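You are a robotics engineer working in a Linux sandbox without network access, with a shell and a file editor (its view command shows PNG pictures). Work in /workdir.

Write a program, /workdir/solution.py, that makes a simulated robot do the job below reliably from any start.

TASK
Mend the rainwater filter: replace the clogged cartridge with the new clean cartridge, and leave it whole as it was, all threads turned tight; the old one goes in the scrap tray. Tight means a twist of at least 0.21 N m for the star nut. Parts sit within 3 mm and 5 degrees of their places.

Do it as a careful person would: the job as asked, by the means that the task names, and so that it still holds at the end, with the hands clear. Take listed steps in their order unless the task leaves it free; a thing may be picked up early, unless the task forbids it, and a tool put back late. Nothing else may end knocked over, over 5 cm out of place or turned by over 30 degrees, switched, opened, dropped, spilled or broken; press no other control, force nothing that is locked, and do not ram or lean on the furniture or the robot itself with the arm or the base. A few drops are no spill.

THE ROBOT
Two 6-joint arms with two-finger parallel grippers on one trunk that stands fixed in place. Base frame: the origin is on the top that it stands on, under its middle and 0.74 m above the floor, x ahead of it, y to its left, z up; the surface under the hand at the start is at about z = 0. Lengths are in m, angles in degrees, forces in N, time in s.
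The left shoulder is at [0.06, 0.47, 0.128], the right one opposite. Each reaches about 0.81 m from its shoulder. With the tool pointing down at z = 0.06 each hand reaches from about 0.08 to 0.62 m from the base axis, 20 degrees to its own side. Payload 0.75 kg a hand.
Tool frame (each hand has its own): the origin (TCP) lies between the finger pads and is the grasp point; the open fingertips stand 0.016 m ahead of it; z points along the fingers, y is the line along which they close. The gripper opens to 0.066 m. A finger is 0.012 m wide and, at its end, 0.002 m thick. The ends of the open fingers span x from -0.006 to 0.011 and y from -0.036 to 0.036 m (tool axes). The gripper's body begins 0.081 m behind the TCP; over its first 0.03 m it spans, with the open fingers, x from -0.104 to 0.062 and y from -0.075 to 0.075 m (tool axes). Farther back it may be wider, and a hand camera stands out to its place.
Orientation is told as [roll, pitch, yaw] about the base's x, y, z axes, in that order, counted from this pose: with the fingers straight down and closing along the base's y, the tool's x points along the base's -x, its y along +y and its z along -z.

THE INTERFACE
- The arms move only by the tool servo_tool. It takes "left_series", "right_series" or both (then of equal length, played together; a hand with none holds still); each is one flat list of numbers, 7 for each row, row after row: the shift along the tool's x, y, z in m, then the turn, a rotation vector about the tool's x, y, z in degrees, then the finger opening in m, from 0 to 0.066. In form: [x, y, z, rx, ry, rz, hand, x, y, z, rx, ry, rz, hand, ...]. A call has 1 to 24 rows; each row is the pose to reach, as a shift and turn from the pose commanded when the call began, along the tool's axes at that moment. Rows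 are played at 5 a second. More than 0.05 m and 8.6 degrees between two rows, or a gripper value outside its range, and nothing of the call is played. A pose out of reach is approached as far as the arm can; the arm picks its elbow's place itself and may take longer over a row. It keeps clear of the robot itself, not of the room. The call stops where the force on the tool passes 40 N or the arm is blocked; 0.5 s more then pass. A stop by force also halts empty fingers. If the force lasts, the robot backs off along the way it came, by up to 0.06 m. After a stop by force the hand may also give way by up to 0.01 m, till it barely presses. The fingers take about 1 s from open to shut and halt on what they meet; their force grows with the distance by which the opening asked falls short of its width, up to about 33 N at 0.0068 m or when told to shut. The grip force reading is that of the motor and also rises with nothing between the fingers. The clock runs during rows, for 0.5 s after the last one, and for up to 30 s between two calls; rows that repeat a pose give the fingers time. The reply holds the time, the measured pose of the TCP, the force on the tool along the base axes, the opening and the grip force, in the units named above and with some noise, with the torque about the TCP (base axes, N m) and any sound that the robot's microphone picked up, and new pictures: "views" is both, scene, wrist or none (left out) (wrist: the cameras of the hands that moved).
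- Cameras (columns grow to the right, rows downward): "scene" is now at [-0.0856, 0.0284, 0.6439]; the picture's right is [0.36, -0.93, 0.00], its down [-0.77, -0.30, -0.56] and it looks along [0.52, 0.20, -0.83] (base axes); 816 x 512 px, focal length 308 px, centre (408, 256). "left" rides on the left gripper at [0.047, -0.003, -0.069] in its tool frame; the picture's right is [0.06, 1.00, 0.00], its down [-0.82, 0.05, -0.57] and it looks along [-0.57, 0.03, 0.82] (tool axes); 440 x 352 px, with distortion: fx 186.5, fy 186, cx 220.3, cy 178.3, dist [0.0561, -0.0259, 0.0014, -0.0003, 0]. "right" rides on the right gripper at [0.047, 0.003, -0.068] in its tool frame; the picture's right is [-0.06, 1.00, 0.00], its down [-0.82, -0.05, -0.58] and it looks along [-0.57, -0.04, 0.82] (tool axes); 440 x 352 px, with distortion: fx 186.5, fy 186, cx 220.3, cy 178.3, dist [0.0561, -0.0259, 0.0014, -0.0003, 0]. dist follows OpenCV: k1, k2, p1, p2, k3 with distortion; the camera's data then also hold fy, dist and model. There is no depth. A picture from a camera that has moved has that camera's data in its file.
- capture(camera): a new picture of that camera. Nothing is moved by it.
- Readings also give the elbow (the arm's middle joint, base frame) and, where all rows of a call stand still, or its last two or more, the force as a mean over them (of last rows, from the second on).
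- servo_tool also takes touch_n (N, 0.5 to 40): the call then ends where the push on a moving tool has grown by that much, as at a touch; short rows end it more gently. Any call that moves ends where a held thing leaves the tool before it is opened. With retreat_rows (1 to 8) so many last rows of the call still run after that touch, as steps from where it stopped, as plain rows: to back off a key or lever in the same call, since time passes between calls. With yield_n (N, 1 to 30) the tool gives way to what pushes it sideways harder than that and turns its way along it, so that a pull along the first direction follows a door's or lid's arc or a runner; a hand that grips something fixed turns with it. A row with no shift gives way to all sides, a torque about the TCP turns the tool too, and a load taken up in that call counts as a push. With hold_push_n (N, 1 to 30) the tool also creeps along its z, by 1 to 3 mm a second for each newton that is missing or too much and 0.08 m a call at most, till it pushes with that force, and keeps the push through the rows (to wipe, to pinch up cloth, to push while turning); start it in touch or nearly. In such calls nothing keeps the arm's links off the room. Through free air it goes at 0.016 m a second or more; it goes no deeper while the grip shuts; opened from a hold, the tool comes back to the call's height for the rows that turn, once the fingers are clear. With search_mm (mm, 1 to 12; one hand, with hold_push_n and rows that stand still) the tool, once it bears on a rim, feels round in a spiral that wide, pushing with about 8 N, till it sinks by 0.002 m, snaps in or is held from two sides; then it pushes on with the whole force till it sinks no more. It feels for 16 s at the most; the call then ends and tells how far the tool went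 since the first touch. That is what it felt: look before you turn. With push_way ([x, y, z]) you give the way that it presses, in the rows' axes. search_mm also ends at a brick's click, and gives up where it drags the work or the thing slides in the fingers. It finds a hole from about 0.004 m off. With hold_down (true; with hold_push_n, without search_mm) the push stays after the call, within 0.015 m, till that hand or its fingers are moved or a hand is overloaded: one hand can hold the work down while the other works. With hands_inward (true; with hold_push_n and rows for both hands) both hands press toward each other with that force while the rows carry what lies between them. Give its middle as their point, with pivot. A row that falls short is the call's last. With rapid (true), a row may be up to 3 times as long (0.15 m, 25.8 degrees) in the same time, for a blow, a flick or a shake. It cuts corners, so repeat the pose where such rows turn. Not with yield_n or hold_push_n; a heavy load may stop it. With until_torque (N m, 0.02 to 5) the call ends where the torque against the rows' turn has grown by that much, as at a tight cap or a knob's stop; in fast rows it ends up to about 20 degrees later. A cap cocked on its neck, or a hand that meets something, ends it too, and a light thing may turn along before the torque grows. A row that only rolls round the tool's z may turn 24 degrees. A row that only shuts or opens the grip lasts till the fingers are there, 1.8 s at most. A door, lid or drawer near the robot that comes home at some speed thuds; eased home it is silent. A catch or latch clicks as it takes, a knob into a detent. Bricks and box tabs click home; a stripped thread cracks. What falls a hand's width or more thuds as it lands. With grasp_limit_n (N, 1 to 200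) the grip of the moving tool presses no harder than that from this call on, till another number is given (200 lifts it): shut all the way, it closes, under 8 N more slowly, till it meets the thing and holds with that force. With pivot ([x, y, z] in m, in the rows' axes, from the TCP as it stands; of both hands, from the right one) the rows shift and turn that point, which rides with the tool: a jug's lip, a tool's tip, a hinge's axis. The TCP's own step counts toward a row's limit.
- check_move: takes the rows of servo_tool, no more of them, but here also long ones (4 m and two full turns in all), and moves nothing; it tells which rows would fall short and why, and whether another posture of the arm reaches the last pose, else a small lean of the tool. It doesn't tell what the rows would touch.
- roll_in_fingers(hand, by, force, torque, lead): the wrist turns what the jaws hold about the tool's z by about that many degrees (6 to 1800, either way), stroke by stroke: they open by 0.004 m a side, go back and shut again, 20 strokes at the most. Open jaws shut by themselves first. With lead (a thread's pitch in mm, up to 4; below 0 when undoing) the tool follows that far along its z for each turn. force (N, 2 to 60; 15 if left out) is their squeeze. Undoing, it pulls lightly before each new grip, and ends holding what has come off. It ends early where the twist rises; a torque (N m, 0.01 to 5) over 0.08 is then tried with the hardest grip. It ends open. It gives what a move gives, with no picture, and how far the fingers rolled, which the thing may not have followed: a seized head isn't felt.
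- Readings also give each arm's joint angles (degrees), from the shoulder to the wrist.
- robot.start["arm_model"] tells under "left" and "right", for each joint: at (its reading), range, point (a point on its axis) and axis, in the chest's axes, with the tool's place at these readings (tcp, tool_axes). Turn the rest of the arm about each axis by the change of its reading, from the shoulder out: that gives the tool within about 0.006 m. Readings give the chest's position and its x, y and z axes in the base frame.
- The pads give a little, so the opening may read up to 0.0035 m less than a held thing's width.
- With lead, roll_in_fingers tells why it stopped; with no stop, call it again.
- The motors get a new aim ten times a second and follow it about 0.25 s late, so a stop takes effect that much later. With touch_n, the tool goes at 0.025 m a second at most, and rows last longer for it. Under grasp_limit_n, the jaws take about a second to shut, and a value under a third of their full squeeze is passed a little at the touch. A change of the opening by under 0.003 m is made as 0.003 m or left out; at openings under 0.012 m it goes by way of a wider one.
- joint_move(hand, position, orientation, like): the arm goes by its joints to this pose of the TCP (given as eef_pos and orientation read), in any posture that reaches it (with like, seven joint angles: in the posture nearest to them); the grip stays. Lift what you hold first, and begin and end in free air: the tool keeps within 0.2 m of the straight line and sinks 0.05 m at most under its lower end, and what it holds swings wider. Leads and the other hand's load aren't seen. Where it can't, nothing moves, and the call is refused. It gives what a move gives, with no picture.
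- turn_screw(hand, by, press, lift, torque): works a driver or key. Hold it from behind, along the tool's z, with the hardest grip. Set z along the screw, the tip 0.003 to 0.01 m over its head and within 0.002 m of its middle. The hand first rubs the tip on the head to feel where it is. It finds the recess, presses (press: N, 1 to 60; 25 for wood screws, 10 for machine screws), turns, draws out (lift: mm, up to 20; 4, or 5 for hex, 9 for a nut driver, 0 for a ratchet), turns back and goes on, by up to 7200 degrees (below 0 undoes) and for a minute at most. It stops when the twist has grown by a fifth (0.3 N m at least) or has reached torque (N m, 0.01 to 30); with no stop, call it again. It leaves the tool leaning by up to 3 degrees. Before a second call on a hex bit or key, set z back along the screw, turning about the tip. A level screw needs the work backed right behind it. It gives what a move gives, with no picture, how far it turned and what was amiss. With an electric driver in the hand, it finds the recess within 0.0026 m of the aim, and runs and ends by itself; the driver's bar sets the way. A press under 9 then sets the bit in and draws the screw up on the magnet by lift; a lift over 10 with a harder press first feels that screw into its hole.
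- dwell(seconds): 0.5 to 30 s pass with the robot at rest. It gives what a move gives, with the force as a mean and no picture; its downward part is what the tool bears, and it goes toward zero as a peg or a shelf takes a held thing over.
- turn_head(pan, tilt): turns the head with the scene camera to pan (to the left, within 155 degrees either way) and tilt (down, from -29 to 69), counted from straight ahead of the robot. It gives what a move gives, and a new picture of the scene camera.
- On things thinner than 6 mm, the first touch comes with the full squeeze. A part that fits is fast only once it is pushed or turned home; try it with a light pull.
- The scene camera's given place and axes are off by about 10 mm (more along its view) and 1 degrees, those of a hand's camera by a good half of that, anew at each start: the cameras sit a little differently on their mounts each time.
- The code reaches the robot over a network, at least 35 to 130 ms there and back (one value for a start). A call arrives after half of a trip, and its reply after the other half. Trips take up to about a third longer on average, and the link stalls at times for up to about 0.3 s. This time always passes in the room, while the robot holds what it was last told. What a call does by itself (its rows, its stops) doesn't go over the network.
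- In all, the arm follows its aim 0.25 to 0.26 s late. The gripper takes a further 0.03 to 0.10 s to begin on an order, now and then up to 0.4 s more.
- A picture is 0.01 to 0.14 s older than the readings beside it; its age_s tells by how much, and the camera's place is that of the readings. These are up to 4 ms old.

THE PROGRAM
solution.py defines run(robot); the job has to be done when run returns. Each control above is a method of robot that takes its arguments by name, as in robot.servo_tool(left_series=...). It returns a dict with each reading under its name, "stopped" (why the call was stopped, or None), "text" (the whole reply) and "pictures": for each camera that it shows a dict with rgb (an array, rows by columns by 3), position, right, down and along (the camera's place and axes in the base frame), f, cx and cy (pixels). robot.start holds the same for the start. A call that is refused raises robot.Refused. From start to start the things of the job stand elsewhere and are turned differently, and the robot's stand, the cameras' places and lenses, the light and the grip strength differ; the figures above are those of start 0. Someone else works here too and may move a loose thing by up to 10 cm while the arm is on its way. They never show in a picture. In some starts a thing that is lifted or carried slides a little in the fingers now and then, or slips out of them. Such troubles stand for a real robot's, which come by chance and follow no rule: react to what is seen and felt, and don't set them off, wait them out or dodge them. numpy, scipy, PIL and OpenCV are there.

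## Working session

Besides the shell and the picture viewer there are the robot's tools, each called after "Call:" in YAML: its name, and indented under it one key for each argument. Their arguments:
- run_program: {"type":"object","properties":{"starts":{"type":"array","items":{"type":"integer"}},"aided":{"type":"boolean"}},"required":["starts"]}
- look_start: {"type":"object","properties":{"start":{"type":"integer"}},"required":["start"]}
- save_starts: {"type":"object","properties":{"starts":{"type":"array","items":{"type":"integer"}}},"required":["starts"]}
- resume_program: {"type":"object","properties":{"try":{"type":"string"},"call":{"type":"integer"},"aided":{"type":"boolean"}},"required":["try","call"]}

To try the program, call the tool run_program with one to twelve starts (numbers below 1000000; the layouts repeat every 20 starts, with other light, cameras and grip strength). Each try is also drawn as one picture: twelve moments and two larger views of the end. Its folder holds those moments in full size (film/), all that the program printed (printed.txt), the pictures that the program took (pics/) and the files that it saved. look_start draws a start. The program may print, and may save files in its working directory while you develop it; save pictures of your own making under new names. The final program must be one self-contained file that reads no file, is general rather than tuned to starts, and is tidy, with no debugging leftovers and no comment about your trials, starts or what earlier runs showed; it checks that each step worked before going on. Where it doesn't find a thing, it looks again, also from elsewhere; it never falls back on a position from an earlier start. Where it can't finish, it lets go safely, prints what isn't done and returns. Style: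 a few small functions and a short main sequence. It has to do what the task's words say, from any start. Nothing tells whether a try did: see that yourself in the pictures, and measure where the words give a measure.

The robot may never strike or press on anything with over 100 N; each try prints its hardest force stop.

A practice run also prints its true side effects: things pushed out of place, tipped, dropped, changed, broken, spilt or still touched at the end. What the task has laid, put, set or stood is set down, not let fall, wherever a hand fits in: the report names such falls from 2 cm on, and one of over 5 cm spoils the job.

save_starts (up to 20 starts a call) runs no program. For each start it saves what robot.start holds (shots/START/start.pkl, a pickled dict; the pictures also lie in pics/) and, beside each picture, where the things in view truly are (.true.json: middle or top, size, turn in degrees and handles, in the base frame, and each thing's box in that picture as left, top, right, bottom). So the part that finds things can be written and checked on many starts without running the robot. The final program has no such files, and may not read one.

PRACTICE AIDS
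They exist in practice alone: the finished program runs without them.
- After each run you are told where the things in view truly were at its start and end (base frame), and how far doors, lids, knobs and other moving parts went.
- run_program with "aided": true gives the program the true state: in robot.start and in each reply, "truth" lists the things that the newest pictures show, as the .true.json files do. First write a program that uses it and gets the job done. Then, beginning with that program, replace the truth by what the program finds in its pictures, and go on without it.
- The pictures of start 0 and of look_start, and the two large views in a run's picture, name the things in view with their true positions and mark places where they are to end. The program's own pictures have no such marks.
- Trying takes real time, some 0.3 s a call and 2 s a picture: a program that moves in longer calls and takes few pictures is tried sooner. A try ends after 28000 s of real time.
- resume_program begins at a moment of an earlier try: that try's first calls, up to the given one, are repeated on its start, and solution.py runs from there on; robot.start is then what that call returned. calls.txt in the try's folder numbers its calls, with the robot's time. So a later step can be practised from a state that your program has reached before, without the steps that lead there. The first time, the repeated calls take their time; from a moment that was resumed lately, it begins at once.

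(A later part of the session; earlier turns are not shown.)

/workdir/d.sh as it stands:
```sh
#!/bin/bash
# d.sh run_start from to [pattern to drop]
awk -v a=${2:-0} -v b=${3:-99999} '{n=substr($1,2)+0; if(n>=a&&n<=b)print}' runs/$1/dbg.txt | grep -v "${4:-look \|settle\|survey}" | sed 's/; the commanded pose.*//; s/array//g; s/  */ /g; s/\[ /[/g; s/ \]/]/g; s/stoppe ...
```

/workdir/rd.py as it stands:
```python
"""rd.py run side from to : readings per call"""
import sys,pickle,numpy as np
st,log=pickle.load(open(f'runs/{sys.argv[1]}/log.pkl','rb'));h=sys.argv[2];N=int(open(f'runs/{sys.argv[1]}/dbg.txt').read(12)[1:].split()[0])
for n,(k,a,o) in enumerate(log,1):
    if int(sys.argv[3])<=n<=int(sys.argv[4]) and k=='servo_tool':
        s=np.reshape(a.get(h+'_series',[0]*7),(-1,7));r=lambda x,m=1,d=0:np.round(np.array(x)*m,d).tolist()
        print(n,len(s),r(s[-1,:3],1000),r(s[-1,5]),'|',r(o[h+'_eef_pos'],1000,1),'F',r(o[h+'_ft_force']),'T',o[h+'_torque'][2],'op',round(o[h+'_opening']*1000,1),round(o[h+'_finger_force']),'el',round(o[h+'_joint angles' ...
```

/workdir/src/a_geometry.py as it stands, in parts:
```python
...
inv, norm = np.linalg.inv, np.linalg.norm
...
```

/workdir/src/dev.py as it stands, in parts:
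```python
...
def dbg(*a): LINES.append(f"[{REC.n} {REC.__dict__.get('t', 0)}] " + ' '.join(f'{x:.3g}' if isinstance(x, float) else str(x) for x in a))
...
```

View /workdir/runs/016_start6/film.png

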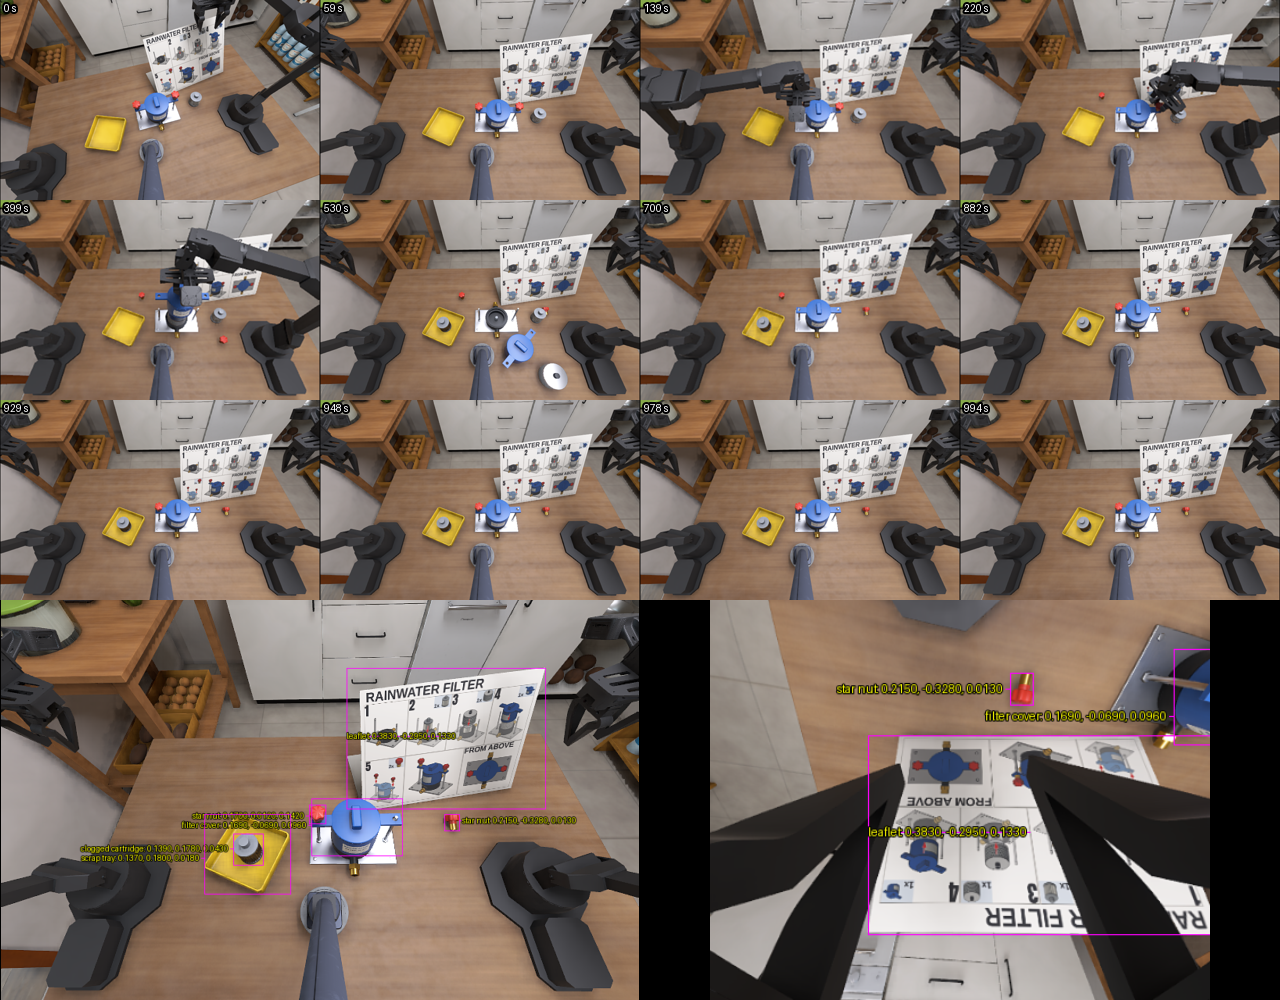

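```bash
cd /workdir && cat mv.py; python3 mv.py 016_start6 nut cover | tail -40 | cut -c1-200; ./d.sh 016_start6 186 250
```

```text
"""mv.py run name : when did the truth of a thing change"""
import sys,pickle,numpy as np
st,log=pickle.load(open(f'runs/{sys.argv[1]}/log.pkl','rb'))
last={}
for n,(k,a,o) in enumerate([('s',{},st)]+log):
    for t in o.get('truth') or []:
        if any(x in t['name'] for x in sys.argv[2:]):
            c=np.array(t.get('centre'));key=t['name']
            if key not in last or np.linalg.norm(c-last[key])>0.004:
                print(n,k,key,c,t['yaw'],t.get('tilt'));last[key]=c
557 servo_tool star nut [0.17  0.012 0.142] -41.0 0
557 servo_tool star nut [ 0.215 -0.328  0.013] 97.0 73
558 servo_tool star nut [0.17  0.012 0.142] -41.0 0
558 servo_tool star nut [ 0.215 -0.328  0.013] 97.0 73
559 capture star nut [0.17  0.012 0.142] -41.0 0
559 capture star nut [ 0.215 -0.328  0.013] 97.0 73
560 servo_tool star nut [0.17  0.012 0.142] -41.0 0
560 servo_tool star nut [ 0.215 -0.328  0.013] 97.0 73
561 servo_tool star nut [0.17  0.012 0.142] -41.0 0
561 servo_tool star nut [ 0.215 -0.328  0.013] 97.0 73
562 servo_tool star nut [0.17  0.012 0.142] -41.0 0
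562 servo_tool star nut [ 0.215 -0.328  0.013] 97.0 73
563 servo_tool star nut [0.17  0.012 0.142] -41.0 0
563 servo_tool star nut [ 0.215 -0.328  0.013] 97.0 73
564 servo_tool star nut [0.17  0.012 0.142] -41.0 0
564 servo_tool star nut [ 0.215 -0.328  0.013] 97.0 73
565 turn_head star nut [0.17  0.012 0.142] -41.0 0
565 turn_head star nut [ 0.215 -0.328  0.013] 97.0 73
566 turn_head star nut [0.17  0.012 0.142] -41.0 0
566 turn_head star nut [ 0.215 -0.328  0.013] 97.0 73
567 servo_tool star nut [0.17  0.012 0.142] -41.0 0
567 servo_tool star nut [ 0.215 -0.328  0.013] 97.0 73
568 servo_tool star nut [0.17  0.012 0.142] -41.0 0
568 servo_tool star nut [ 0.215 -0.328  0.013] 97.0 73
569 servo_tool star nut [0.17  0.012 0.142] -41.0 0
569 servo_tool star nut [ 0.215 -0.328  0.013] 97.0 73
570 capture star nut [0.17  0.012 0.142] -41.0 0
570 capture star nut [ 0.215 -0.328  0.013] 97.0 73
571 servo_tool star nut [0.17  0.012 0.142] -41.0 0
571 servo_tool star nut [ 0.215 -0.328  0.013] 97.0 73
572 servo_tool star nut [0.17  0.012 0.142] -41.0 0
572 servo_tool star nut [ 0.215 -0.328  0.013] 97.0 73
573 servo_tool star nut [0.17  0.012 0.142] -41.0 0
573 servo_tool star nut [ 0.215 -0.328  0.013] 97.0 73
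574 servo_tool star nut [0.17  0.012 0.142] -41.0 0
574 servo_tool star nut [ 0.215 -0.328  0.013] 97.0 73
575 servo_tool star nut [0.17  0.012 0.142] -41.0 0
575 servo_tool star nut [ 0.215 -0.328  0.013] 97.0 73
576 turn_head star nut [0.17  0.012 0.142] -41.0 0
576 turn_head star nut [ 0.215 -0.328  0.013] 97.0 73
[186 330.9] >  ['row 5 (right hand): touch
[186 332.8] lower 1.08 [-0.4, 1.4, 0.3]
[189 335.7] seek right nut 2 [0.79 0.79 0.8 0.36 0.79 0.79 0.8 0.36]
[189 335.7] standing right nut (([0.42, 0.48, 0.33, -0.01, 0.07, 1.13]), ([61.33, -281.85, 33.33])) [([0.306, 0.107, 0.019], 26.0, 0), ([0.067, -0.272, 0.019], 82.0, 0)]
[189 335.7] checkpoint
[189 335.7] travel right [62.37 -285.17 83.23] [80. -300.] [220.01 -430.01 317.9] [83.23 204.04 317.9] 0
[192 343.0] seek left nut 2 [0.75 0.77 0.6 0.63 0.83 0.75 0.77 0.62]
[192 343.0] seek right nut 2 [0.62 0.62 0.6 0.66 0.52 0.56 0.62 0.6]
[192 343.0] grip cover right 0 0.0317 0.0108
[192 343.0] travel right [220.22 -431.11 318.12] [140. -150.] [163.99 -78.84 188.] [318.12 204.62 188.] 0
[195 351.2] merit cover [0.94] 0.941
[195 351.2] standing cover (([0.03, 0.05, 0.26, -0.11, 0.01, 0.03]), ([164.01, -78.79, 143.26])) [([0.17, -0.07, 0.095], -90.0, 0)]
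[200 358.6] merit cover [0.99] 0.988
[200 358.6] hold cover (([-0.25, 0.5 , 0.1 , 0.08, 0.05, 0.06]), ([163.94, -78.39, 143.55, -0.05, 0. , 0.13])) [([0.17, -0.069, 0.095], -90.0, 0)]
[201 358.6] >  ['row 19 (right hand): the held thing left the tool
[201 363.5] MISHAP the cover slipped out of the fingers [([0.171, -0.07, 0.095], -90.0, 0)]
[203 366.6] travel right [163.69 -79.53 272.87] [191.85 -254.77] [220.01 -430.01 317.9] [272.87 272.87 317.9] 0
[207 375.9] seek cover 0 []
[207 375.9] merit cover [0.94] 0.943
[207 375.9] found cover [164.64 -78.73 143.14] [([0.171, -0.07, 0.095], -90.0, 0)]
[208 377.1] seek left nut 2 [0.81 0.75 0.6 0.65 0.83 0.79 0.75 0.59]
[208 377.1] seek right nut 2 [0.6 0.58 0.6 0.52 0.58 0.65 0.6 0.58]
[208 377.1] grip cover right 0 0.0317 0.0108
[208 377.1] travel right [218.03 -431.59 318.85] [140. -150.] [164.64 -78.73 188.14] [318.85 203.99 188.14] 0
[211 385.4] merit cover [0.96] 0.96
[211 385.4] standing cover (([0.16, -0.44, -2.04, -0.63, -0.08, -0.19]), ([164.8 , -79.17, 141.1])) [([0.171, -0.07, 0.095], -90.0, 0)]
[216 392.2] merit cover [0.96] 0.963
[216 392.2] hold cover (([-0.43, -0.72, 1.18, 0.11, 0.18, -0.15]), ([164.75, -79.63, 143.46, -0.19, 0.08, -0.22])) [([0.171, -0.071, 0.095], -90.0, 0)]
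[218 396.8] merit cover [1.] 1
[218 396.8] hold cover (([-0.02, -0.13, 0.08, 0.15, -0.05, -0.07]), ([165.19, -81.26, 229. , -0.68, 0.3 , -0.84])) [([0.171, -0.073, 0.181], -91.0, 0)]
[218 396.8] travel right [165.89 -81.45 228.02] [20. -180.] [-0.18 -180.7 121.02] [251.31 251.31 121.02] 0
[220 398.6] >  ['heard: thud', 'row 11 (right hand): the held thing left the tool
[220 401.6] MISHAP the cover slipped out of the fingers [([-0.07, -0.258, 0.051], 168.0, 2)]
[222 404.7] travel right [56.05 -153.08 296.36] [138.03 -291.55] [220.01 -430.01 317.9] [296.36 296.36 317.9] 0
[225 411.0] seek cover 2 [0.23 0.27 0.23 0.26 0.18 0.3 0.18 0.28 0.1 0.22 0.16 0.13 0.83 0.46 0.82 0.47 0.53 0.41 0.52 0.47 0.44 0.47 0.43 0.49]
[225 411.0] found cover [-61.45 -256.61 97.05] [([-0.055, -0.247, 0.049], -163.0, 0)]
[226 412.8] seek cover 2 [0.82 0.47 0.53 0.45 0.56 0.45 0.43 0.42 0.45 0.46 0.46 0.49 0.82 0.44 0.55 0.45 0.56 0.45 0.43 0.44 0.46 0.46 0.45 0.5]
[226 412.8] seek left nut 2 [0.81 0.77 0.63 0.68 0.83 0.77 0.75 0.61]
[226 412.8] seek right nut 1 [0.05 0. 0.06 0.1]
[226 412.8] grip cover right 0 0.00113 0.0278
[226 412.8] travel right [221.65 -429.25 316.24] [80.1 -342.93] [-61.45 -256.61 142.05] [316.24 206.18 144.63] 0
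[229 419.3] seek cover 4 [0.75 0.48 0.52 0.48 0.52 0.52 0.47 0.48 0.5 0.4 0.41 0.43 0.75 0.48 0.52 0.48 0.52 0.52 0.47 0.48 0.5 0.4 0.41 0.43 0.11 0.03 0.07 0.09 0.16 0.08 0.04 0.09 0.04 0.08 0.1 0.05 0.12 0.06 0.07
[229 419.3] standing cover (([0.8 , 1.58, -0.44, -0.46, -0.85, -0.68]), ([-60.64, -255.03, 96.61])) [([-0.055, -0.247, 0.049], -163.0, 0)]
[235 429.3] merit cover [0.74 0.62 0.32 0.47 0.32 0.13 0.28 0.36] 0.741
[235 429.3] hold cover (([-0.49, -0.17, 1.28, -0.55, 0.22, 0.42]), ([-61.13, -255.2 , 97.88, -0.46, -1.15, -73.57])) [([-0.055, -0.247, 0.049], -164.0, 0)]
[237 431.5] merit cover [0.78 0.54 0.31 0.49 0.33 0.23 0.32 0.38] 0.776
[237 431.5] hold cover (([-0.16, 0.17, 0.37, -0.46, 0.11, 0.17]), ([-59.61, -256.17, 118.72, -0.85, -1.81, -73.53])) [([-0.054, -0.249, 0.07], -165.0, 0)]
[237 431.5] travel right [-59.66 -257.16 117.04] [-20.25 -208.78] [19.15 -160.41 120.3] [117.04 117.04 120.3] 0
[240 436.0] merit cover [0.59 0.73 0.7 0.41 0.44 0.51 0.1 0.37] 0.727
[240 436.0] hold cover (([0.11, -0.38, -5.48, -0.5 , 0.06, 0.07]), ([20.83, -158.32, 115.77, -0.39, -0.75, -133.75])) [([0.026, -0.15, 0.067], 135.0, 1)]
[242 437.4] merit cover [0.74 0.75 0.34 0.54 0.31 0.15 0.22 0.38] 0.75
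[242 437.4] hold cover (([0.01, 0.1 , -0.09, -0.11, 0.06, 0.02]), ([20.62, -158.1 , 109.78, 0.02, 0.07, -133.89])) [([0.026, -0.149, 0.061], 135.0, 1)]
[243 437.4] >  ['row 6 (right hand): touch
[243 439.9] lower 1.86 [0.5, -3.3, -3.3]
[244 439.9] >  ['row 3 (right hand): touch
[244 441.1] lower 1.76 [-0.1, -2.4, -3.3]
[245 441.1] >  ['row 3 (right hand): touch
[245 442.3] lower 1.66 [-0.1, -0.2, -1.1]
[248 445.1] seek cover 4 [0.78 0.49 0.53 0.55 0.5 0.65 0.53 0.66 0.56 0.53 0.55 0.52 0.78 0.49 0.53 0.55 0.5 0.65 0.53 0.66 0.56 0.53 0.55 0.52 0.22 0.14 0.17 0.13 0.15 0.27 0.3 0.29 0.26 0.28 0.25 0.26 0.23 0.24 0.3
[248 445.1] standing cover (([0.01, 1.15, 0.28, -0.49, 0.36, -0.69]), ([20.96, -159.36, 97.28])) [([0.027, -0.152, 0.049], 135.0, 0)]
[248 445.1] checkpoint
[248 445.1] travel right [20.05 -160.97 152.4] [120.03 -295.49] [220.01 -430.01 317.9] [152.4 204. 317.9] 0
```

```bash
cd /workdir && python3 mv.py 016_start8 nut | tail -12 | cut -c1-200; ./d.sh 016_start8 180 225
```

```text
484 servo_tool star nut [0.32  0.012 0.143] 125.0 0
484 servo_tool star nut [ 0.001 -0.18   0.019] -119.0 180
485 servo_tool star nut [0.32  0.012 0.143] 125.0 0
485 servo_tool star nut [ 0.001 -0.18   0.019] -119.0 180
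486 turn_head star nut [0.32  0.012 0.143] 125.0 0
486 turn_head star nut [ 0.001 -0.18   0.019] -119.0 180
487 turn_head star nut [0.32  0.012 0.143] 125.0 0
487 turn_head star nut [ 0.001 -0.18   0.019] -119.0 180
488 turn_head star nut [0.32  0.012 0.143] 125.0 0
488 turn_head star nut [ 0.001 -0.18   0.019] -119.0 180
489 turn_head star nut [0.32  0.012 0.143] 125.0 0
489 turn_head star nut [ 0.001 -0.18   0.019] -119.0 180
[181 330.8] >  ['row 3 (right hand): touch
[181 332.2] tug 0.0947 [1.5, 1.4, 0.9] True
[182 332.2] >  ['row 4 (right hand): touch
[182 333.7] tug 0.0989 [3.3, 2.9, 4.9] True
[187 344.1] tug 6.01 [-0.4, -0.8, -3.7] False
[188 344.1] merit right nut [0.9 0.38 0.9] 0.903
[188 344.1] hold right nut (([0.65, 0.04, -1.07, 0.12, 0.11, -7.51]), ([330.31, -152.71, 170.38, -0.86, -0.11, -130.28])) [([0.429, 0.139, 0.019], 53.0, 0), ([0.318, -0.152, 0.156], 141.0, 1)]
[190 346.5] merit right nut [0.83 0.8 0.87] 0.867
[190 346.5] hold right nut (([0.22, -0.06, 0. , 0.24, 0.35, -0.27]), ([330.58, -152.67, 197.53, -1.62, 0.1 , -130.47])) [([0.429, 0.139, 0.019], 53.0, 0), ([0.318, -0.152, 0.183], 141.0, 1)]
[190 346.5] travel right [331.63 -152.68 197.59] [50. -210.] [-20.01 -221.04 58.08] [197.59 188.21 58.08] 0
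[193 352.5] merit right nut [0.97 0.97 0.97] 0.968
[193 352.5] hold right nut (([0.01, 0.15, -0.16, 0.02, 0. , 1.31]), ([-21.28, -220.48, 60.24, 0.32, -0.33, 141.28])) [([0.429, 0.139, 0.019], 53.0, 0), ([-0.031, -0.221, 0.047], 52.0, 1)]
[195 354.1] merit right nut [1. 1. 1.] 1
[195 354.1] hold right nut (([-0.03, 0.02, -0.05, 0.01, 0. , 0.08]), ([-20.91, -220.23, 43.84, -0.01, -0.02, 139.61])) [([0.429, 0.139, 0.019], 53.0, 0), ([-0.031, -0.221, 0.03], 50.0, 1)]
[196 354.1] >  ['row 7 (right hand): touch
[196 356.3] lower -0.382 [0.1, 0.4, -2.6]
[199 359.3] standing right nut (([0.07, -0.02, -0.02, 0.02, -0.03, 0.2]), ([-20.46, -220.6 , 32.98])) [([0.429, 0.139, 0.019], 53.0, 0), ([-0.03, -0.221, 0.019], 50.0, 0)]
[199 359.3] checkpoint
[199 359.3] travel right [-19.9 -222.45 82.82] [200. -330.] [219.91 -429.91 317.9] [82.82 82.82 317.9] 0
[202 366.1] seek left nut 2 [0.7 0.68 0.75 0.65 0.7 0.68 0.75 0.65]
[202 366.1] seek right nut 2 [0.6 0.48 0.59 0.57 0.6 0.48 0.59 0.57]
[202 366.1] grip cover right 0 0.0286 0.0101
[202 366.1] travel right [220.55 -430.07 318.02] [276.04 -249.91] [331.54 -69.76 188.] [318.02 188. 188.] 0
[205 371.9] merit cover [0.96] 0.96
[205 371.9] standing cover (([0.11, 0.25, 0.14, -0.19, 0.16, -0.03]), ([331.65, -69.5 , 143.14])) [([0.32, -0.07, 0.095], -90.0, 0)]
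[209 377.2] merit cover [0.87] 0.872
[209 377.2] hold cover (([0.17, 0.59, -0.55, 0.09, -0.05, -0.37]), ([331.84, -68.42, 143.4 , 0.08, 0.08, -0.41])) [([0.32, -0.069, 0.095], -90.0, 0)]
[211 381.9] merit cover [0.9] 0.9
[211 381.9] hold cover (([-0.02, 0.07, -0. , -0.07, -0.06, -0.02]), ([331.6 , -68.1 , 225.85, -0.58, 0.55, -0.16])) [([0.32, -0.069, 0.178], -90.0, 1)]
[211 381.9] travel right [332.23 -67.96 224.3] [230. -270.] [220.18 -279.37 120.46] [250.81 250.81 120.46] 0
[215 388.2] merit cover [0.91] 0.912
[215 388.2] hold cover (([-0.09, -0.05, 0.02, 0.17, -0.16, 0.02]), ([218.55, -281.58, 120.84, 0. , 0.29, 59.86])) [([0.207, -0.281, 0.071], -30.0, 0)]
[217 389.7] merit cover [0.9] 0.9
[217 389.7] hold cover (([-0.03, -0.05, 0. , 0.09, -0.07, 0.01]), ([219.49, -280.36, 108.6 , 0.03, 0.19, 59.9])) [([0.208, -0.28, 0.059], -30.0, 0)]
[218 389.7] >  ['row 7 (right hand): touch
[218 391.9] lower 1.57 [2.4, 3.3, 2.1]
[219 391.9] >  ['row 3 (right hand): touch
[219 393.2] lower 1.58 [2.1, 4.3, 1.3]
[220 393.2] >  ['row 4 (right hand): touch
[220 394.6] lower 1.58 [-0.5, -1.4, -0.4]
[223 397.6] seek cover 4 [0.78 0.54 0.5 0.59 0.56 0.59 0.58 0.64 0.6 0.58 0.65 0.58 0.78 0.54 0.5 0.59 0.56 0.59 0.58 0.64 0.6 0.58 0.65 0.58 0.14 0.16 0.17 0.23 0.17 0.17 0.14 0.18 0.19 0.2 0.21 0.22 0.31 0.34 0.26
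[223 397.6] standing cover (([0.03, 0.96, -0.25, -0.17, 0.65, 0.54]), ([220.25, -278.19, 96.75])) [([0.209, -0.279, 0.049], -30.0, 0)]
[223 397.6] checkpoint
[223 397.6] travel right [219.19 -278.76 147.59] [219.55 -354.33] [219.91 -429.91 317.9] [147.59 147.59 317.9] 0
```

```bash
cd /workdir && cat > mv.py <<'E'
"""mv.py run name : when did the truth of a thing change"""
import sys,pickle,numpy as np
st,log=pickle.load(open(f'runs/{sys.argv[1]}/log.pkl','rb'))
last={}
for n,(k,a,o) in enumerate([('s',{},st)]+log):
    for t in o.get('truth') or []:
        if any(x in t['name'] for x in sys.argv[2:]):
            c=np.array(t.get('centre'));key=t['name']
            L=last.setdefault(key,[])
            if not any(np.linalg.norm(c-p)<0.004 for p in L):
                print(n,k,key,c,t['yaw'],t.get('tilt'));L.append(c)
E
python3 mv.py 016_start8 nut | tail -22 | cut -c1-200; python3 mv.py 016_start6 nut | tail -14;  ./d.sh 016_start8 440 490 "settle\|twist"
```

```text
110 servo_tool star nut [0.32  0.013 0.165] 142.0 1
112 servo_tool star nut [0.319 0.013 0.195] 142.0 1
114 servo_tool star nut [0.401 0.118 0.171] 71.0 1
115 servo_tool star nut [0.429 0.139 0.045] 52.0 1
117 servo_tool star nut [0.43  0.138 0.031] 52.0 1
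119 servo_tool star nut [0.429 0.139 0.019] 53.0 1
153 servo_tool star nut [ 0.32  -0.152  0.147] 27.0 0
186 servo_tool star nut [ 0.32  -0.152  0.151] 141.0 0
187 servo_tool star nut [ 0.318 -0.152  0.156] 141.0 1
189 servo_tool star nut [ 0.318 -0.152  0.183] 141.0 1
191 servo_tool star nut [ 0.04  -0.213  0.178] 69.0 1
192 servo_tool star nut [-0.031 -0.221  0.047] 52.0 1
194 servo_tool star nut [-0.031 -0.221  0.03 ] 50.0 1
196 servo_tool star nut [-0.031 -0.221  0.019] 50.0 1
383 servo_tool star nut [0.428 0.14  0.035] 53.0 1
385 servo_tool star nut [0.397 0.12  0.174] 74.0 0
386 servo_tool star nut [0.319 0.012 0.182] 150.0 1
387 servo_tool star nut [0.32  0.011 0.171] 150.0 0
389 servo_tool star nut [0.32  0.01  0.157] 151.0 0
391 servo_tool star nut [0.321 0.012 0.161] 151.0 1
464 servo_tool star nut [ 0.003 -0.177  0.021] -119.0 178
465 capture star nut [ 0.001 -0.181  0.02 ] -119.0 179
176 servo_tool star nut [ 0.17  -0.152  0.151] 140.0 1
177 servo_tool star nut [ 0.169 -0.154  0.155] 140.0 0
179 servo_tool star nut [ 0.17  -0.153  0.185] 140.0 0
181 servo_tool star nut [ 0.087 -0.261  0.177] 89.0 1
182 servo_tool star nut [ 0.063 -0.272  0.041] 80.0 1
184 servo_tool star nut [ 0.067 -0.272  0.028] 81.0 1
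186 servo_tool star nut [ 0.067 -0.272  0.019] 82.0 0
220 servo_tool star nut [ 0.163 -0.377  0.014] -1.0 74
221 servo_tool star nut [ 0.215 -0.327  0.014] 97.0 74
411 servo_tool star nut [0.305 0.107 0.036] 26.0 1
413 servo_tool star nut [0.297 0.099 0.178] 35.0 0
414 servo_tool star nut [0.17  0.01  0.179] 133.0 1
415 servo_tool star nut [0.169 0.01  0.175] 133.0 1
419 servo_tool star nut [0.17  0.015 0.16 ] 133.0 0
[454 779.9] >  ['row 3 (left hand): the torque grew by the amount asked
[459 788.7] look left 0.971 102 [0.61 -0.13 0.31 -0.09 -0.15 0.04]
[459 788.7] merit left nut [0.93 0.93 0.31] 0.929
[459 788.7] standing left nut (([0.03, 0.28, 0.98, -0.01, 0.01, 8.83]), ([331.53, 12.53, 158.2])) [([0.32, 0.012, 0.143], 125.0, 0), ([-0.03, -0.221, 0.019], 50.0, 0)]
[459 788.7] checkpoint
[459 788.7] travel left [332.51 12.84 201.97] [276.3 221.46] [220.09 430.09 317.9] [201.97 201.97 317.9] 0
[462 795.4] survey clogged cartridge [1.78 1.81 -5.39 -0.42 -0.36 0.29]
[462 795.4] seek right nut 2 [0.6 0.52 0.54 0.55 0.6 0.52 0.54 0.55]
[462 795.4] survey right nut None
[462 795.4] survey scrap tray [-0.51 0.12 0. 0. 0. -0.12]
[462 795.4] grip right nut right 0 0.00247 0.0484
[462 795.4] travel right [218.65 -431.81 319.87] [200. -330.] [-20.46 -220.6 77.98] [319.87 77.98 77.98] 0
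[465 801.7] look right 0 0 [0. 0. 0. 0. 0. 0.]
[465 801.7] seek right nut 2 [0.16 0.09 0.07 0.09 0.48 0.38 0.52 0.55]
[465 801.7] standing right nut None [([0.32, 0.012, 0.143], 125.0, 0), ([0.001, -0.181, 0.02], -119.0, 179)]
[465 801.7] MISHAP the right nut is not where it was [([0.32, 0.012, 0.143], 125.0, 0), ([0.001, -0.181, 0.02], -119.0, 179)]
[467 804.6] travel right [-24.62 -224.98 123.03] [97.64 -327.45] [219.91 -429.91 317.9] [124.75 124.96 317.9] 0
[470 810.6] seek right nut 1 [0.15 0.27 0.29 0.23]
[471 812.2] seek right nut 1 [0.08 0.15 0.05 0.08]
[472 814.0] seek right nut 1 [0.23 0.17 0.21 0.2]
[472 814.0] travel right [221.83 -430.42 317.34] [100.68 -325.51] [-20.46 -220.6 280.] [317.34 280. 280.] 0
[475 819.1] look right 0.875 32 [-0.03 -0.27 -0.21 -0.09 0.03 -0.02]
[475 819.1] seek right nut 2 [0.18 0.09 0.29 0.11 0.7 0.61 0.62 0.6]
[475 819.1] found right nut [14.97 -185.85 33.02] [([0.32, 0.012, 0.143], 125.0, 0), ([0.001, -0.18, 0.019], -119.0, 180)]
[475 819.1] travel right [-20. -219.02 278.58] [99.95 -324.47] [219.91 -429.91 317.9] [278.58 278.58 317.9] 0
[478 826.0] survey clogged cartridge [1.65 1.93 -5.37 -0.39 -0.37 -0.39]
[478 826.0] seek right nut 1 [0.4 0.35 0.4 0.35]
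[478 826.0] survey right nut None
[478 826.0] survey scrap tray [-0.1 -0.45 0. 0. 0. 0.14]
[478 826.0] grip right nut right 0 0.00744 0.0484
[478 826.0] travel right [218.36 -430.44 316.05] [200. -300.] [14.97 -185.85 78.02] [316.05 78.02 78.02] 0
[481 832.2] look right 0.962 78 [0.03 0.45 0.23 0.09 -0.05 0.09]
[481 832.2] seek right nut 1 [0.21 0.23 0.12 0.29]
[481 832.2] standing right nut None [([0.32, 0.012, 0.143], 125.0, 0), ([0.001, -0.18, 0.019], -119.0, 180)]
[481 832.2] MISHAP the right nut is not where it was [([0.32, 0.012, 0.143], 125.0, 0), ([0.001, -0.18, 0.019], -119.0, 180)]
[483 835.1] travel right [13.01 -188.34 121.11] [80. -240.] [219.91 -429.91 317.9] [121.11 124.97 317.9] 0
[486 840.9] seek right nut 2 [0.45 0.4 0.4 0.52 0.15 0.05 0.05 0.3]
[487 842.5] seek right nut 2 [0.43 0.42 0.4 0.35 0.8 0.8 0.35 0.65]
[487 842.5] found right nut [420.78 16.54 33.11] [([0.32, 0.012, 0.143], 125.0, 0), ([0.001, -0.18, 0.019], -119.0, 180)]
[488 844.1] survey clogged cartridge [1.6 1.87 -5.35 -0.37 -0.35 -0.08]
[488 844.1] seek right nut 3 [0. 0.05 0.05 0.1 0. 0. 0. 0. 0. 0. 0. 0.]
[488 844.1] survey right nut None
[488 844.1] survey scrap tray [-0.12 -0.04 0. 0. 0. -0.15]
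[488 844.1] STOPPED the right nut is out of reach
```

View /workdir/runs/016_start8/film.png

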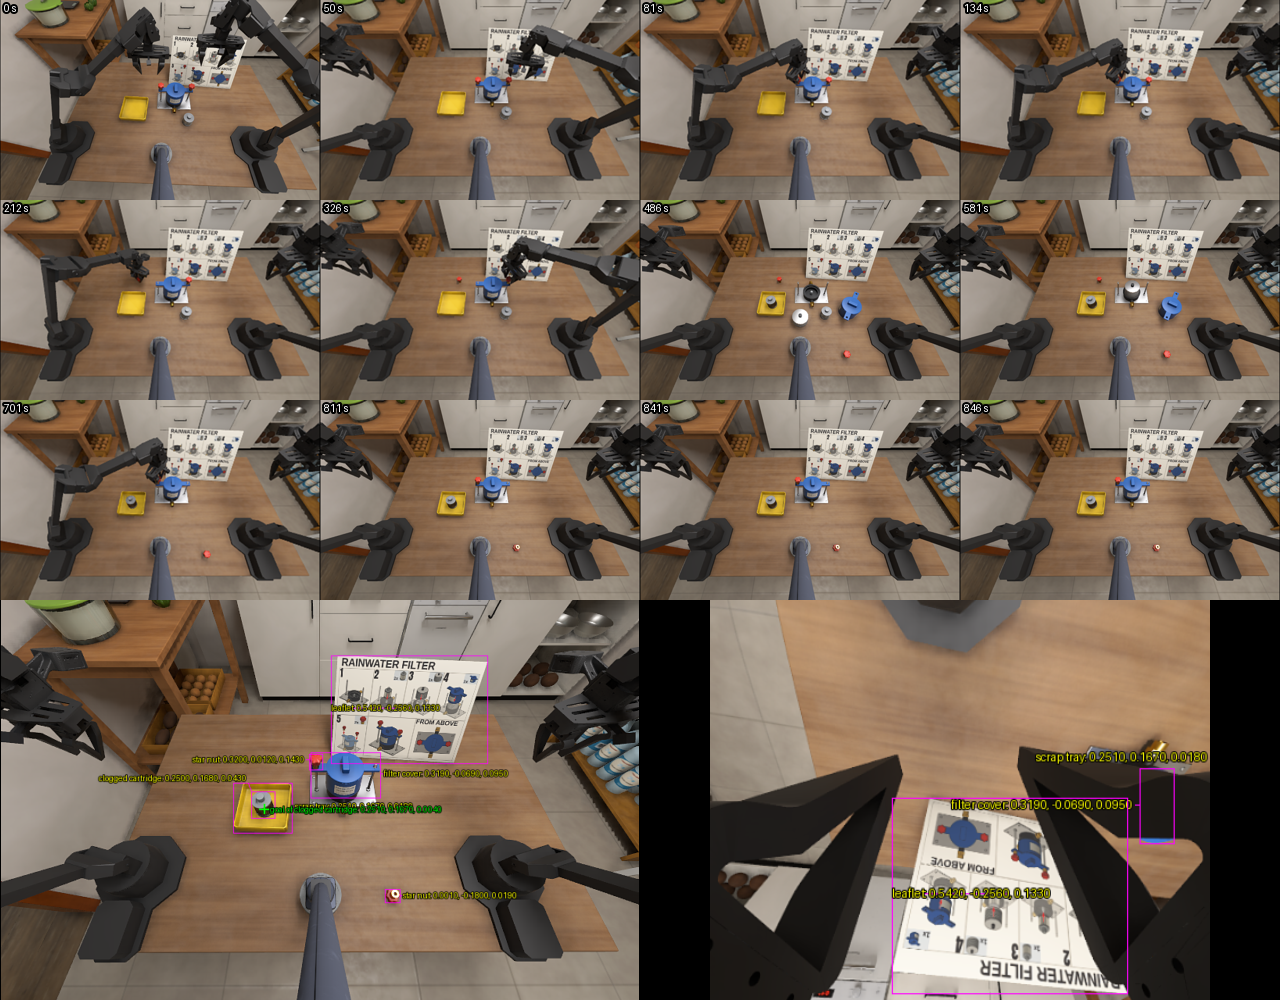

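```bash
cd /workdir && python3 rd.py 016_start8 right 460 467; python3 - <<'E'
import pickle,numpy as np
st,log=pickle.load(open('runs/016_start8/log.pkl','rb'))
for n in (463,464,465):
    k,a,o=log[n-1]
    print(n,k,o['text'][:900] if k!='capture' else '')
    if k=='servo_tool': print(np.array(a['right_series']).reshape(-1,7).round(3))
E
ls runs/016_start8/ | head -20; ls runs/016_start8/film; cat runs/016_start8/printed.txt
```

```text
460 1 [0, 0, 0] 0 | [206.6, -432.0, 318.5] F [0.0, -1.0, -0.0] T -0.01 op 41.5 0 el 104 
461 1 [0, 0, 0] 0 | [206.6, -432.0, 318.5] F [0.0, 0.0, -0.0] T 0.0 op 41.5 0 el 104 
463 10 [-10.0, 107.0, 244.0] -20.0 | [190.8, -327.7, 75.8] F [1.0, 0.0, 4.0] T 0.03 op 54.6 0 el 144 
464 10 [108.0, 226.0, -6.0] -47.0 | [-32.2, -221.8, 71.1] F [2.0, -6.0, -2.0] T 0.04 op 54.6 0 el 131 
466 1 [0.0, 0.0, 0.0] 0.0 | [-32.3, -221.6, 71.2] F [2.0, -6.0, -2.0] T 0.03 op 54.6 0 el 131 
467 6 [0.0, 0.0, -51.0] -0.0 | [-34.2, -222.7, 118.2] F [0.0, 1.0, -5.0] T 0.01 op 54.6 0 el 126 
463 servo_tool time_s: 799.1
left_eef_pos: [0.2078, 0.4294, 0.3178]
left_orientation: [-0.5, -2.0, -16.7]
left_ft_force: [0.3, -0.9, -3.5]
left_torque: [-0.1, -0.18, -0.02]
left_opening: 0.0527
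left_finger_force: 0.1
left_joint angles: [14.6, -36.6, 0.0, 104.5, 0.6, 110.3, -1.9]
left_elbow: [-0.067, 0.503, 0.404]
right_eef_pos: [0.1908, -0.3277, 0.0758]
right_orientation: [-1.1, -0.7, 38.0]
right_ft_force: [0.7, 0.0, 3.5]
right_torque: [-0.13, 0.1, 0.03]
right_opening: 0.0546
right_finger_force: 0.1
right_joint angles: [48.6, -24.0, 0.0, 144.2, -1.3, 59.4, 11.3]
right_elbow: [0.0151, -0.5211, 0.426]
right joints allow a turn about the tool's z of: [160.0, -180.0]
chest position: [0.0, 0.0001, 0.1279]
chest axes: [[1.0, 0.0, 0.0], [0.0, 1.0, 0.0], [0.0, 0.0, 1.0]]
head pan, tilt: [0.1, 59.9]
[[ 3.0000e-03  1.2000e-02  2.6000e-02 -3.0000e-02 -1.0620e+00 -2.2370e+00
   5.5000e-02]
 [ 1.0000e-03  2.3000e-02  5.3000e-02 -9.7000e-02 -1.1210e+00 -4.4890e+00
   5.5000e-02]
 [-1.0000e-03  3.5000e-02  8.0000e-02 -1.6900e-01 -1.1750e+00 -6.7460e+00
   5.5000e-02]
 [-5.0000e-03  4.7000e-02  1.1000e-01 -1.0000e-03  1.1600e-01 -9.0390e+00
   5.5000e-02]
 [-6.0000e-03  5.9000e-02  1.3700e-01 -2.6000e-02  6.4000e-02 -1.1310e+01
   5.5000e-02]
 [-7.0000e-03  7.1000e-02  1.6400e-01 -6.2000e-02  1.9000e-02 -1.3587e+01
   5.5000e-02]
 [-8.0000e-03  8.3000e-02  1.9000e-01 -1.1100e-01 -1.6000e-02 -1.5869e+01
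   5.5000e-02]
 [-9.0000e-03  9.5000e-02  2.1700e-01 -1.7500e-01 -4.1000e-02 -1.8155e+01
   5.5000e-02]
 [-1.0000e-02  1.0700e-01  2.4400e-01 -2.5300e-01 -5.2000e-02 -2.0440e+01
   5.5000e-02]
 [-1.0000e-02  1.0700e-01  2.4400e-01 -2.5300e-01 -5.2000e-02 -2.0440e+01
   5.5000e-02]]
464 servo_tool time_s: 801.7
left_eef_pos: [0.2078, 0.4294, 0.3183]
left_orientation: [-0.5, -2.0, -16.7]
left_ft_force: [0.0, -0.5, -1.9]
left_torque: [-0.08, -0.15, 0.0]
left_opening: 0.0527
left_finger_force: 0.1
left_joint angles: [14.6, -36.7, 0.0, 104.4, 0.6, 110.3, -1.9]
left_elbow: [-0.067, 0.503, 0.404]
right_eef_pos: [-0.0322, -0.2218, 0.0711]
right_orientation: [-1.0, 0.3, 84.5]
right_ft_force: [1.7, -5.6, -1.6]
right_torque: [0.23, 0.02, 0.04]
right_opening: 0.0546
right_finger_force: 0.1
right_joint angles: [110.9, -8.3, 0.0, 131.2, -0.8, 57.9, 26.8]
right_elbow: [0.0539, -0.4559, 0.4341]
right joints allow a turn about the tool's z of: [140.0, -200.0]
chest position: [0.0, 0.0001, 0.1279]
chest axes: [[1.0, 0.0, 0.0], [0.0, 1.0, 0.0], [0.0, 0.0, 1.0]]
head pan, tilt: [0.1, 59.9]
[[ 1.2000e-02  2.4000e-02 -4.0000e-03 -1.1700e-01 -6.1100e-01 -5.1740e+00
   5.5000e-02]
 [ 2.4000e-02  4.9000e-02 -4.0000e-03 -2.8200e-01 -6.6400e-01 -1.0298e+01
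   5.5000e-02]
 [ 3.1000e-02  7.7000e-02 -4.0000e-03 -4.4600e-01 -6.8400e-01 -1.5441e+01
   5.5000e-02]
 [ 4.4000e-02  1.0200e-01 -4.0000e-03 -6.0400e-01 -7.1200e-01 -2.0574e+01
   5.5000e-02]
 [ 5.6000e-02  1.2800e-01 -5.0000e-03 -7.4700e-01 -7.2800e-01 -2.5710e+01
   5.5000e-02]
 [ 6.9000e-02  1.5300e-01 -5.0000e-03 -9.0800e-01 -7.0000e-01 -3.0814e+01
   5.5000e-02]
 [ 8.2000e-02  1.7800e-01 -5.0000e-03 -1.0900e+00 -6.1200e-01 -3.5874e+01
   5.5000e-02]
 [ 9.5000e-02  2.0300e-01 -6.0000e-03 -1.1900e+00 -5.7900e-01 -4.1376e+01
   5.5000e-02]
 [ 1.0800e-01  2.2600e-01 -6.0000e-03 -8.4300e-01 -2.5500e-01 -4.6507e+01
   5.5000e-02]
 [ 1.0800e-01  2.2600e-01 -6.0000e-03 -8.4300e-01 -2.5500e-01 -4.6507e+01
   5.5000e-02]]
465 capture 
calls.txt
dbg.txt
film
film.png
log.pkl
m0039.jpg
m0040.jpg
m0126.jpg
m0202.jpg
m0226.jpg
m0252.jpg
m0279.jpg
m0309.jpg
m0342.jpg
m0374.jpg
m0462.jpg
m0478.jpg
m0488.jpg
o0043.jpg
o0111.jpg
00_0s.png
01_50s.png
02_81s.png
03_134s.png
04_212s.png
05_326s.png
06_486s.png
07_581s.png
08_701s.png
09_811s.png
10_841s.png
11_846s.png
the right nut is not where it was; trying again
the right nut is not where it was; trying again
Stopped: the right nut is out of reach. Not done: screw on the right nut
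```

```bash
cd /workdir
cat > slides.py <<'E'
"""slides.py run : in-hand slides seen by check_hold, and drops"""
import sys,re,glob
for d in sorted(glob.glob(f'runs/{sys.argv[1]}_start*'),key=lambda s:int(s.split('start')[1])):
    out=[]
    for l in open(d+'/dbg.txt'):
        m=re.match(r'\[(\d+) [\d.]+\] hold (.*?) \(array\(\[(.*?)\]',l)
        if m:
            v=[float(x) for x in m[3].split(',')]
            if abs(v[2])>2.5 or abs(v[3])>2.5 or abs(v[4])>2.5 or abs(v[0])>2.5 or abs(v[1])>2.5: out.append(f'{m[1]}:{m[2]} {v[0]:.0f},{v[1]:.0f},{v[2]:.0f}|{v[3]:.0f},{v[4]:.0f}')
        m=re.match(r'\[(\d+) [\d.]+\] hold (.*?) None',l)
        if m: out.append(f'{m[1]}:{m[2]} None')
        if 'MISHAP' in l: out.append(l.split()[0][1:]+'!'+l.split('MISHAP')[1].split('[')[0][:40])
    print(d[5:],'; '.join(out[:14]))
E
python3 slides.py 016; python3 slides.py 015; ./d.sh 016_start4 250 293; python3 mv.py 016_start4 clogged
```

```text
016_start2 314:strainer 0,0,-5|0,0
016_start3 
016_start4 261! the clogged cartridge slipped out of th
016_start6 201! the cover slipped out of the fingers ; 220! the cover slipped out of the fingers ; 240:cover 0,-0,-5|-0,0; 388:cover 0,0,-4|0,-0; 494! the right nut is not where it was ; 504! the right nut is not where it was ; 515! the right nut is not where it was ; 526! the right nut is not where it was ; 537! the right nut is not where it was ; 548! the right nut is not where it was ; 559! the right nut is not where it was ; 570! the right nut is not where it was 
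016_start7 
016_start8 465! the right nut is not where it was ; 481! the right nut is not where it was 
016_start10 312:strainer 0,3,0|0,0; 314:strainer -0,0,-5|-0,0
016_start11 
016_start12 219:cover 0,-0,-5|0,-0
016_start13 286:clean cartridge 0,-0,-4|-0,-0; 336:cover -0,0,-7|-0,-1
016_start14 
016_start19 375:left nut None; 377:left nut None; 380:left nut -0,-1,1|-6,6; 380! the left nut lies too badly in the fing; 384:left nut -1,-1,-0|-8,-4
015_start0 187:right nut 0,-0,1|-1,-8; 190:right nut -2,-4,1|16,-11; 192:right nut 2,3,-4|-7,5; 210:cover -0,-0,-4|-0,-1; 237:strainer -0,0,-5|0,0; 256:clogged cartridge -0,5,3|-11,-0; 262:clogged cartridge 4,-2,-5|5,11; 348:cover -0,0,-6|0,-1
015_start1 194:right nut -0,-0,-1|1,9; 268:clogged cartridge 2,3,3|-8,5; 271:clogged cartridge 3,-2,-4|6,9
015_start2 164! the right hand met something on its way; 166! the right hand met something on its way; 168! the right hand met something on its way; 170! the right hand met something on its way; 172! the right hand met something on its way; 174! the right hand met something on its way; 176! the right hand met something on its way; 178! the right hand met something on its way
015_start3 207:cover 0,0,-6|-2,0; 213! the cover is not where it was ; 226! the cover is not where it was ; 244! the cover is not where it was ; 262! the cover is not where it was ; 280! the cover is not where it was ; 298! the cover is not where it was ; 316! the cover is not where it was ; 328! the cover is not where it was 
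015_start4 108:left nut None; 110:left nut 0,-2,-3|16,-10; 119! the left nut is not where it was ; 129! the left nut is not where it was ; 139! the left nut is not where it was ; 149! the left nut is not where it was ; 158! the left nut is not where it was ; 168! the left nut is not where it was ; 179! the left nut is not where it was ; 189! the left nut is not where it was 
015_start5 197:cover -0,0,-4|-0,0; 244:clogged cartridge -1,1,1|-3,-2; 246:clogged cartridge -1,2,2|-6,-3; 251:clogged cartridge 0,-3,-4|8,1
015_start6 216:cover -0,0,-5|-1,-0; 258:clogged cartridge 1,3,2|-3,1; 262! the left hand met something on its way ; 264! the left hand met something on its way ; 266! the left hand met something on its way ; 271:clogged cartridge 0,0,-4|0,-0; 357:strainer -0,0,-6|-0,-0; 385:cover -0,0,-3|1,-0; 477! the left nut is tight before it is down; 626! the left nut is tight before it is down; 819! the right hand met something on its way; 821! the right hand met something on its way; 823! the right hand met something on its way; 825! the right hand met something on its way
015_start7 84! the left nut does not come free ; 86! the left hand met something on its way ; 88! the left hand met something on its way ; 90! the left hand met something on its way ; 92! the left hand met something on its way ; 94! the left hand met something on its way ; 95! the left arm cannot make a move (row 5 ; 96! the left arm cannot make a move (row 5 
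015_start8 87! the left nut does not come free ; 90! the left hand met something on its way ; 92! the left hand met something on its way ; 93! the left arm cannot make a move (row 6 ; 94! the left arm cannot make a move (row 6 ; 95! the left arm cannot make a move (row 6 ; 96! the left arm cannot make a move (row 6 ; 97! the left arm cannot make a move (row 6 
015_start9 184:right nut 1,0,-1|1,20; 192:right nut 1,-1,-0|5,8; 256:clogged cartridge -2,2,1|-5,-3; 262:clogged cartridge 0,-3,-3|6,1; 315:strainer -0,0,-5|-0,0; 471:right nut -0,-0,1|1,-8; 471! the right nut lies too badly in the fin
015_start14 94! the left nut does not come free ; 96! the left hand met something on its way ; 99! the left hand met something on its way ; 101! the left hand met something on its way ; 103! the left hand met something on its way ; 105! the left hand met something on its way ; 107! the left hand met something on its way ; 109! the left hand met something on its way 
015_start19 218:cover 0,0,-7|-1,-0; 262! the clogged cartridge slipped out of th; 274! the clogged cartridge is not where it w; 277! the left hand met something on its way ; 288! the clogged cartridge is not where it w; 291! the left hand met something on its way ; 302! the clogged cartridge is not where it w; 305! the left hand met something on its way ; 308! the left hand met something on its way 
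[252 448.5] merit clogged cartridge [0.94] 0.936
[252 448.5] standing clogged cartridge (([-0.08, 0. , 1.47, 0.3 , 0.15, 0.01]), ([268.14, -24.39, 94.47])) [([0.27, -0.02, 0.053], -90.0, 0)]
[258 457.3] merit clogged cartridge [0.72 0.71 0.39 0.48 0.31 0.37 0.65 0.25] 0.724
[258 457.3] hold clogged cartridge (([-1.07, -0.01, -0.12, -0.04, 0.08, 0.04]), ([267.49, -24.26, 94. , 0.29, 0.16, 0.42])) [([0.27, -0.02, 0.053], -90.0, 0)]
[260 460.6] merit clogged cartridge [0.73 0.64 0.6 0.44 0.43 0.31 0.71 0.68] 0.735
[260 460.6] hold clogged cartridge (([-0.12, 0.09, -0.21, -1.09, -0.64, 0.08]), ([265.91, -23.45, 143.4 , -0.48, -0.3 , 0.44])) [([0.268, -0.02, 0.102], -90.0, 1)]
[260 460.6] travel left [265.97 -23.93 142.84] [170. 30.] [237.83 230.7 137.44] [143.7 143.7 143.28] 0
[261 460.6] >  ['row 5 (left hand): the held thing left the tool
[261 463.5] MISHAP the clogged cartridge slipped out of the fingers [([0.167, 0.123, 0.028], 51.0, 89)]
[263 466.7] travel left [169.42 27.83 186.13] [194.76 228.96] [220.09 430.09 318.] [186.13 186.13 318.] 0
[266 472.8] seek clogged cartridge 4 [0.25 0.3 0.22 0.21]
[267 474.4] seek clogged cartridge 4 [0.16 0.32 0.22 0.28]
[268 476.3] seek clogged cartridge 4 [0.24 0.34 0.25 0.16]
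[268 476.3] travel left [220.1 432.04 317.17] [193.04 237.53] [165.98 43.02 280.] [317.17 280. 280.] 0
[271 481.2] seek clogged cartridge 4 [0.11 0.1 0.35 0.26]
[271 481.2] travel left [164.67 40.86 278.67] [165.33 41.94] [165.98 43.02 280.] [278.67 278.67 280.] 0
[274 486.6] seek clogged cartridge 4 [0.12 0.36 0.37 0.19]
[274 486.6] travel left [165.03 41.95 279.08] [165.51 42.49] [165.98 43.02 280.] [279.08 279.08 280.] 0
[277 495.4] seek clogged cartridge 4 [0.21 0.32 0.22 0.35]
[277 495.4] travel left [166.9 43.1 280.75] [193.5 236.6] [220.09 430.09 318.] [280.75 280.75 318.] 0
[280 503.8] travel right [219.31 -430.7 319.09] [186.84 -235.44] [154.37 -40.17 280.] [319.09 280. 280.] 0
[283 508.4] seek clogged cartridge 4 [0.17 0.37 0.17 0.19]
[283 508.4] travel right [152.05 -40.06 281.11] [153.21 -40.12] [154.37 -40.17 280.] [281.11 280. 280.] 0
[286 513.9] seek clogged cartridge 4 [0.2 0.41 0.34 0.37]
[286 513.9] travel right [153.95 -39.13 276.5] [154.16 -39.65] [154.37 -40.17 280.] [276.5 276.5 280.] 0
[289 522.5] seek clogged cartridge 4 [0.2 0.22 0.39 0.39]
[289 522.5] travel right [154.92 -39.77 280.65] [187.41 -234.84] [219.91 -429.91 318.] [280.65 280.65 318.] 0
[292 528.6] STOPPED the clogged cartridge is not to be seen
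249 turn_head clogged cartridge [ 0.27  -0.02   0.053] -90.0 0
259 servo_tool clogged cartridge [ 0.268 -0.02   0.102] -90.0 1
261 servo_tool clogged cartridge [0.167 0.123 0.028] 51.0 89
```

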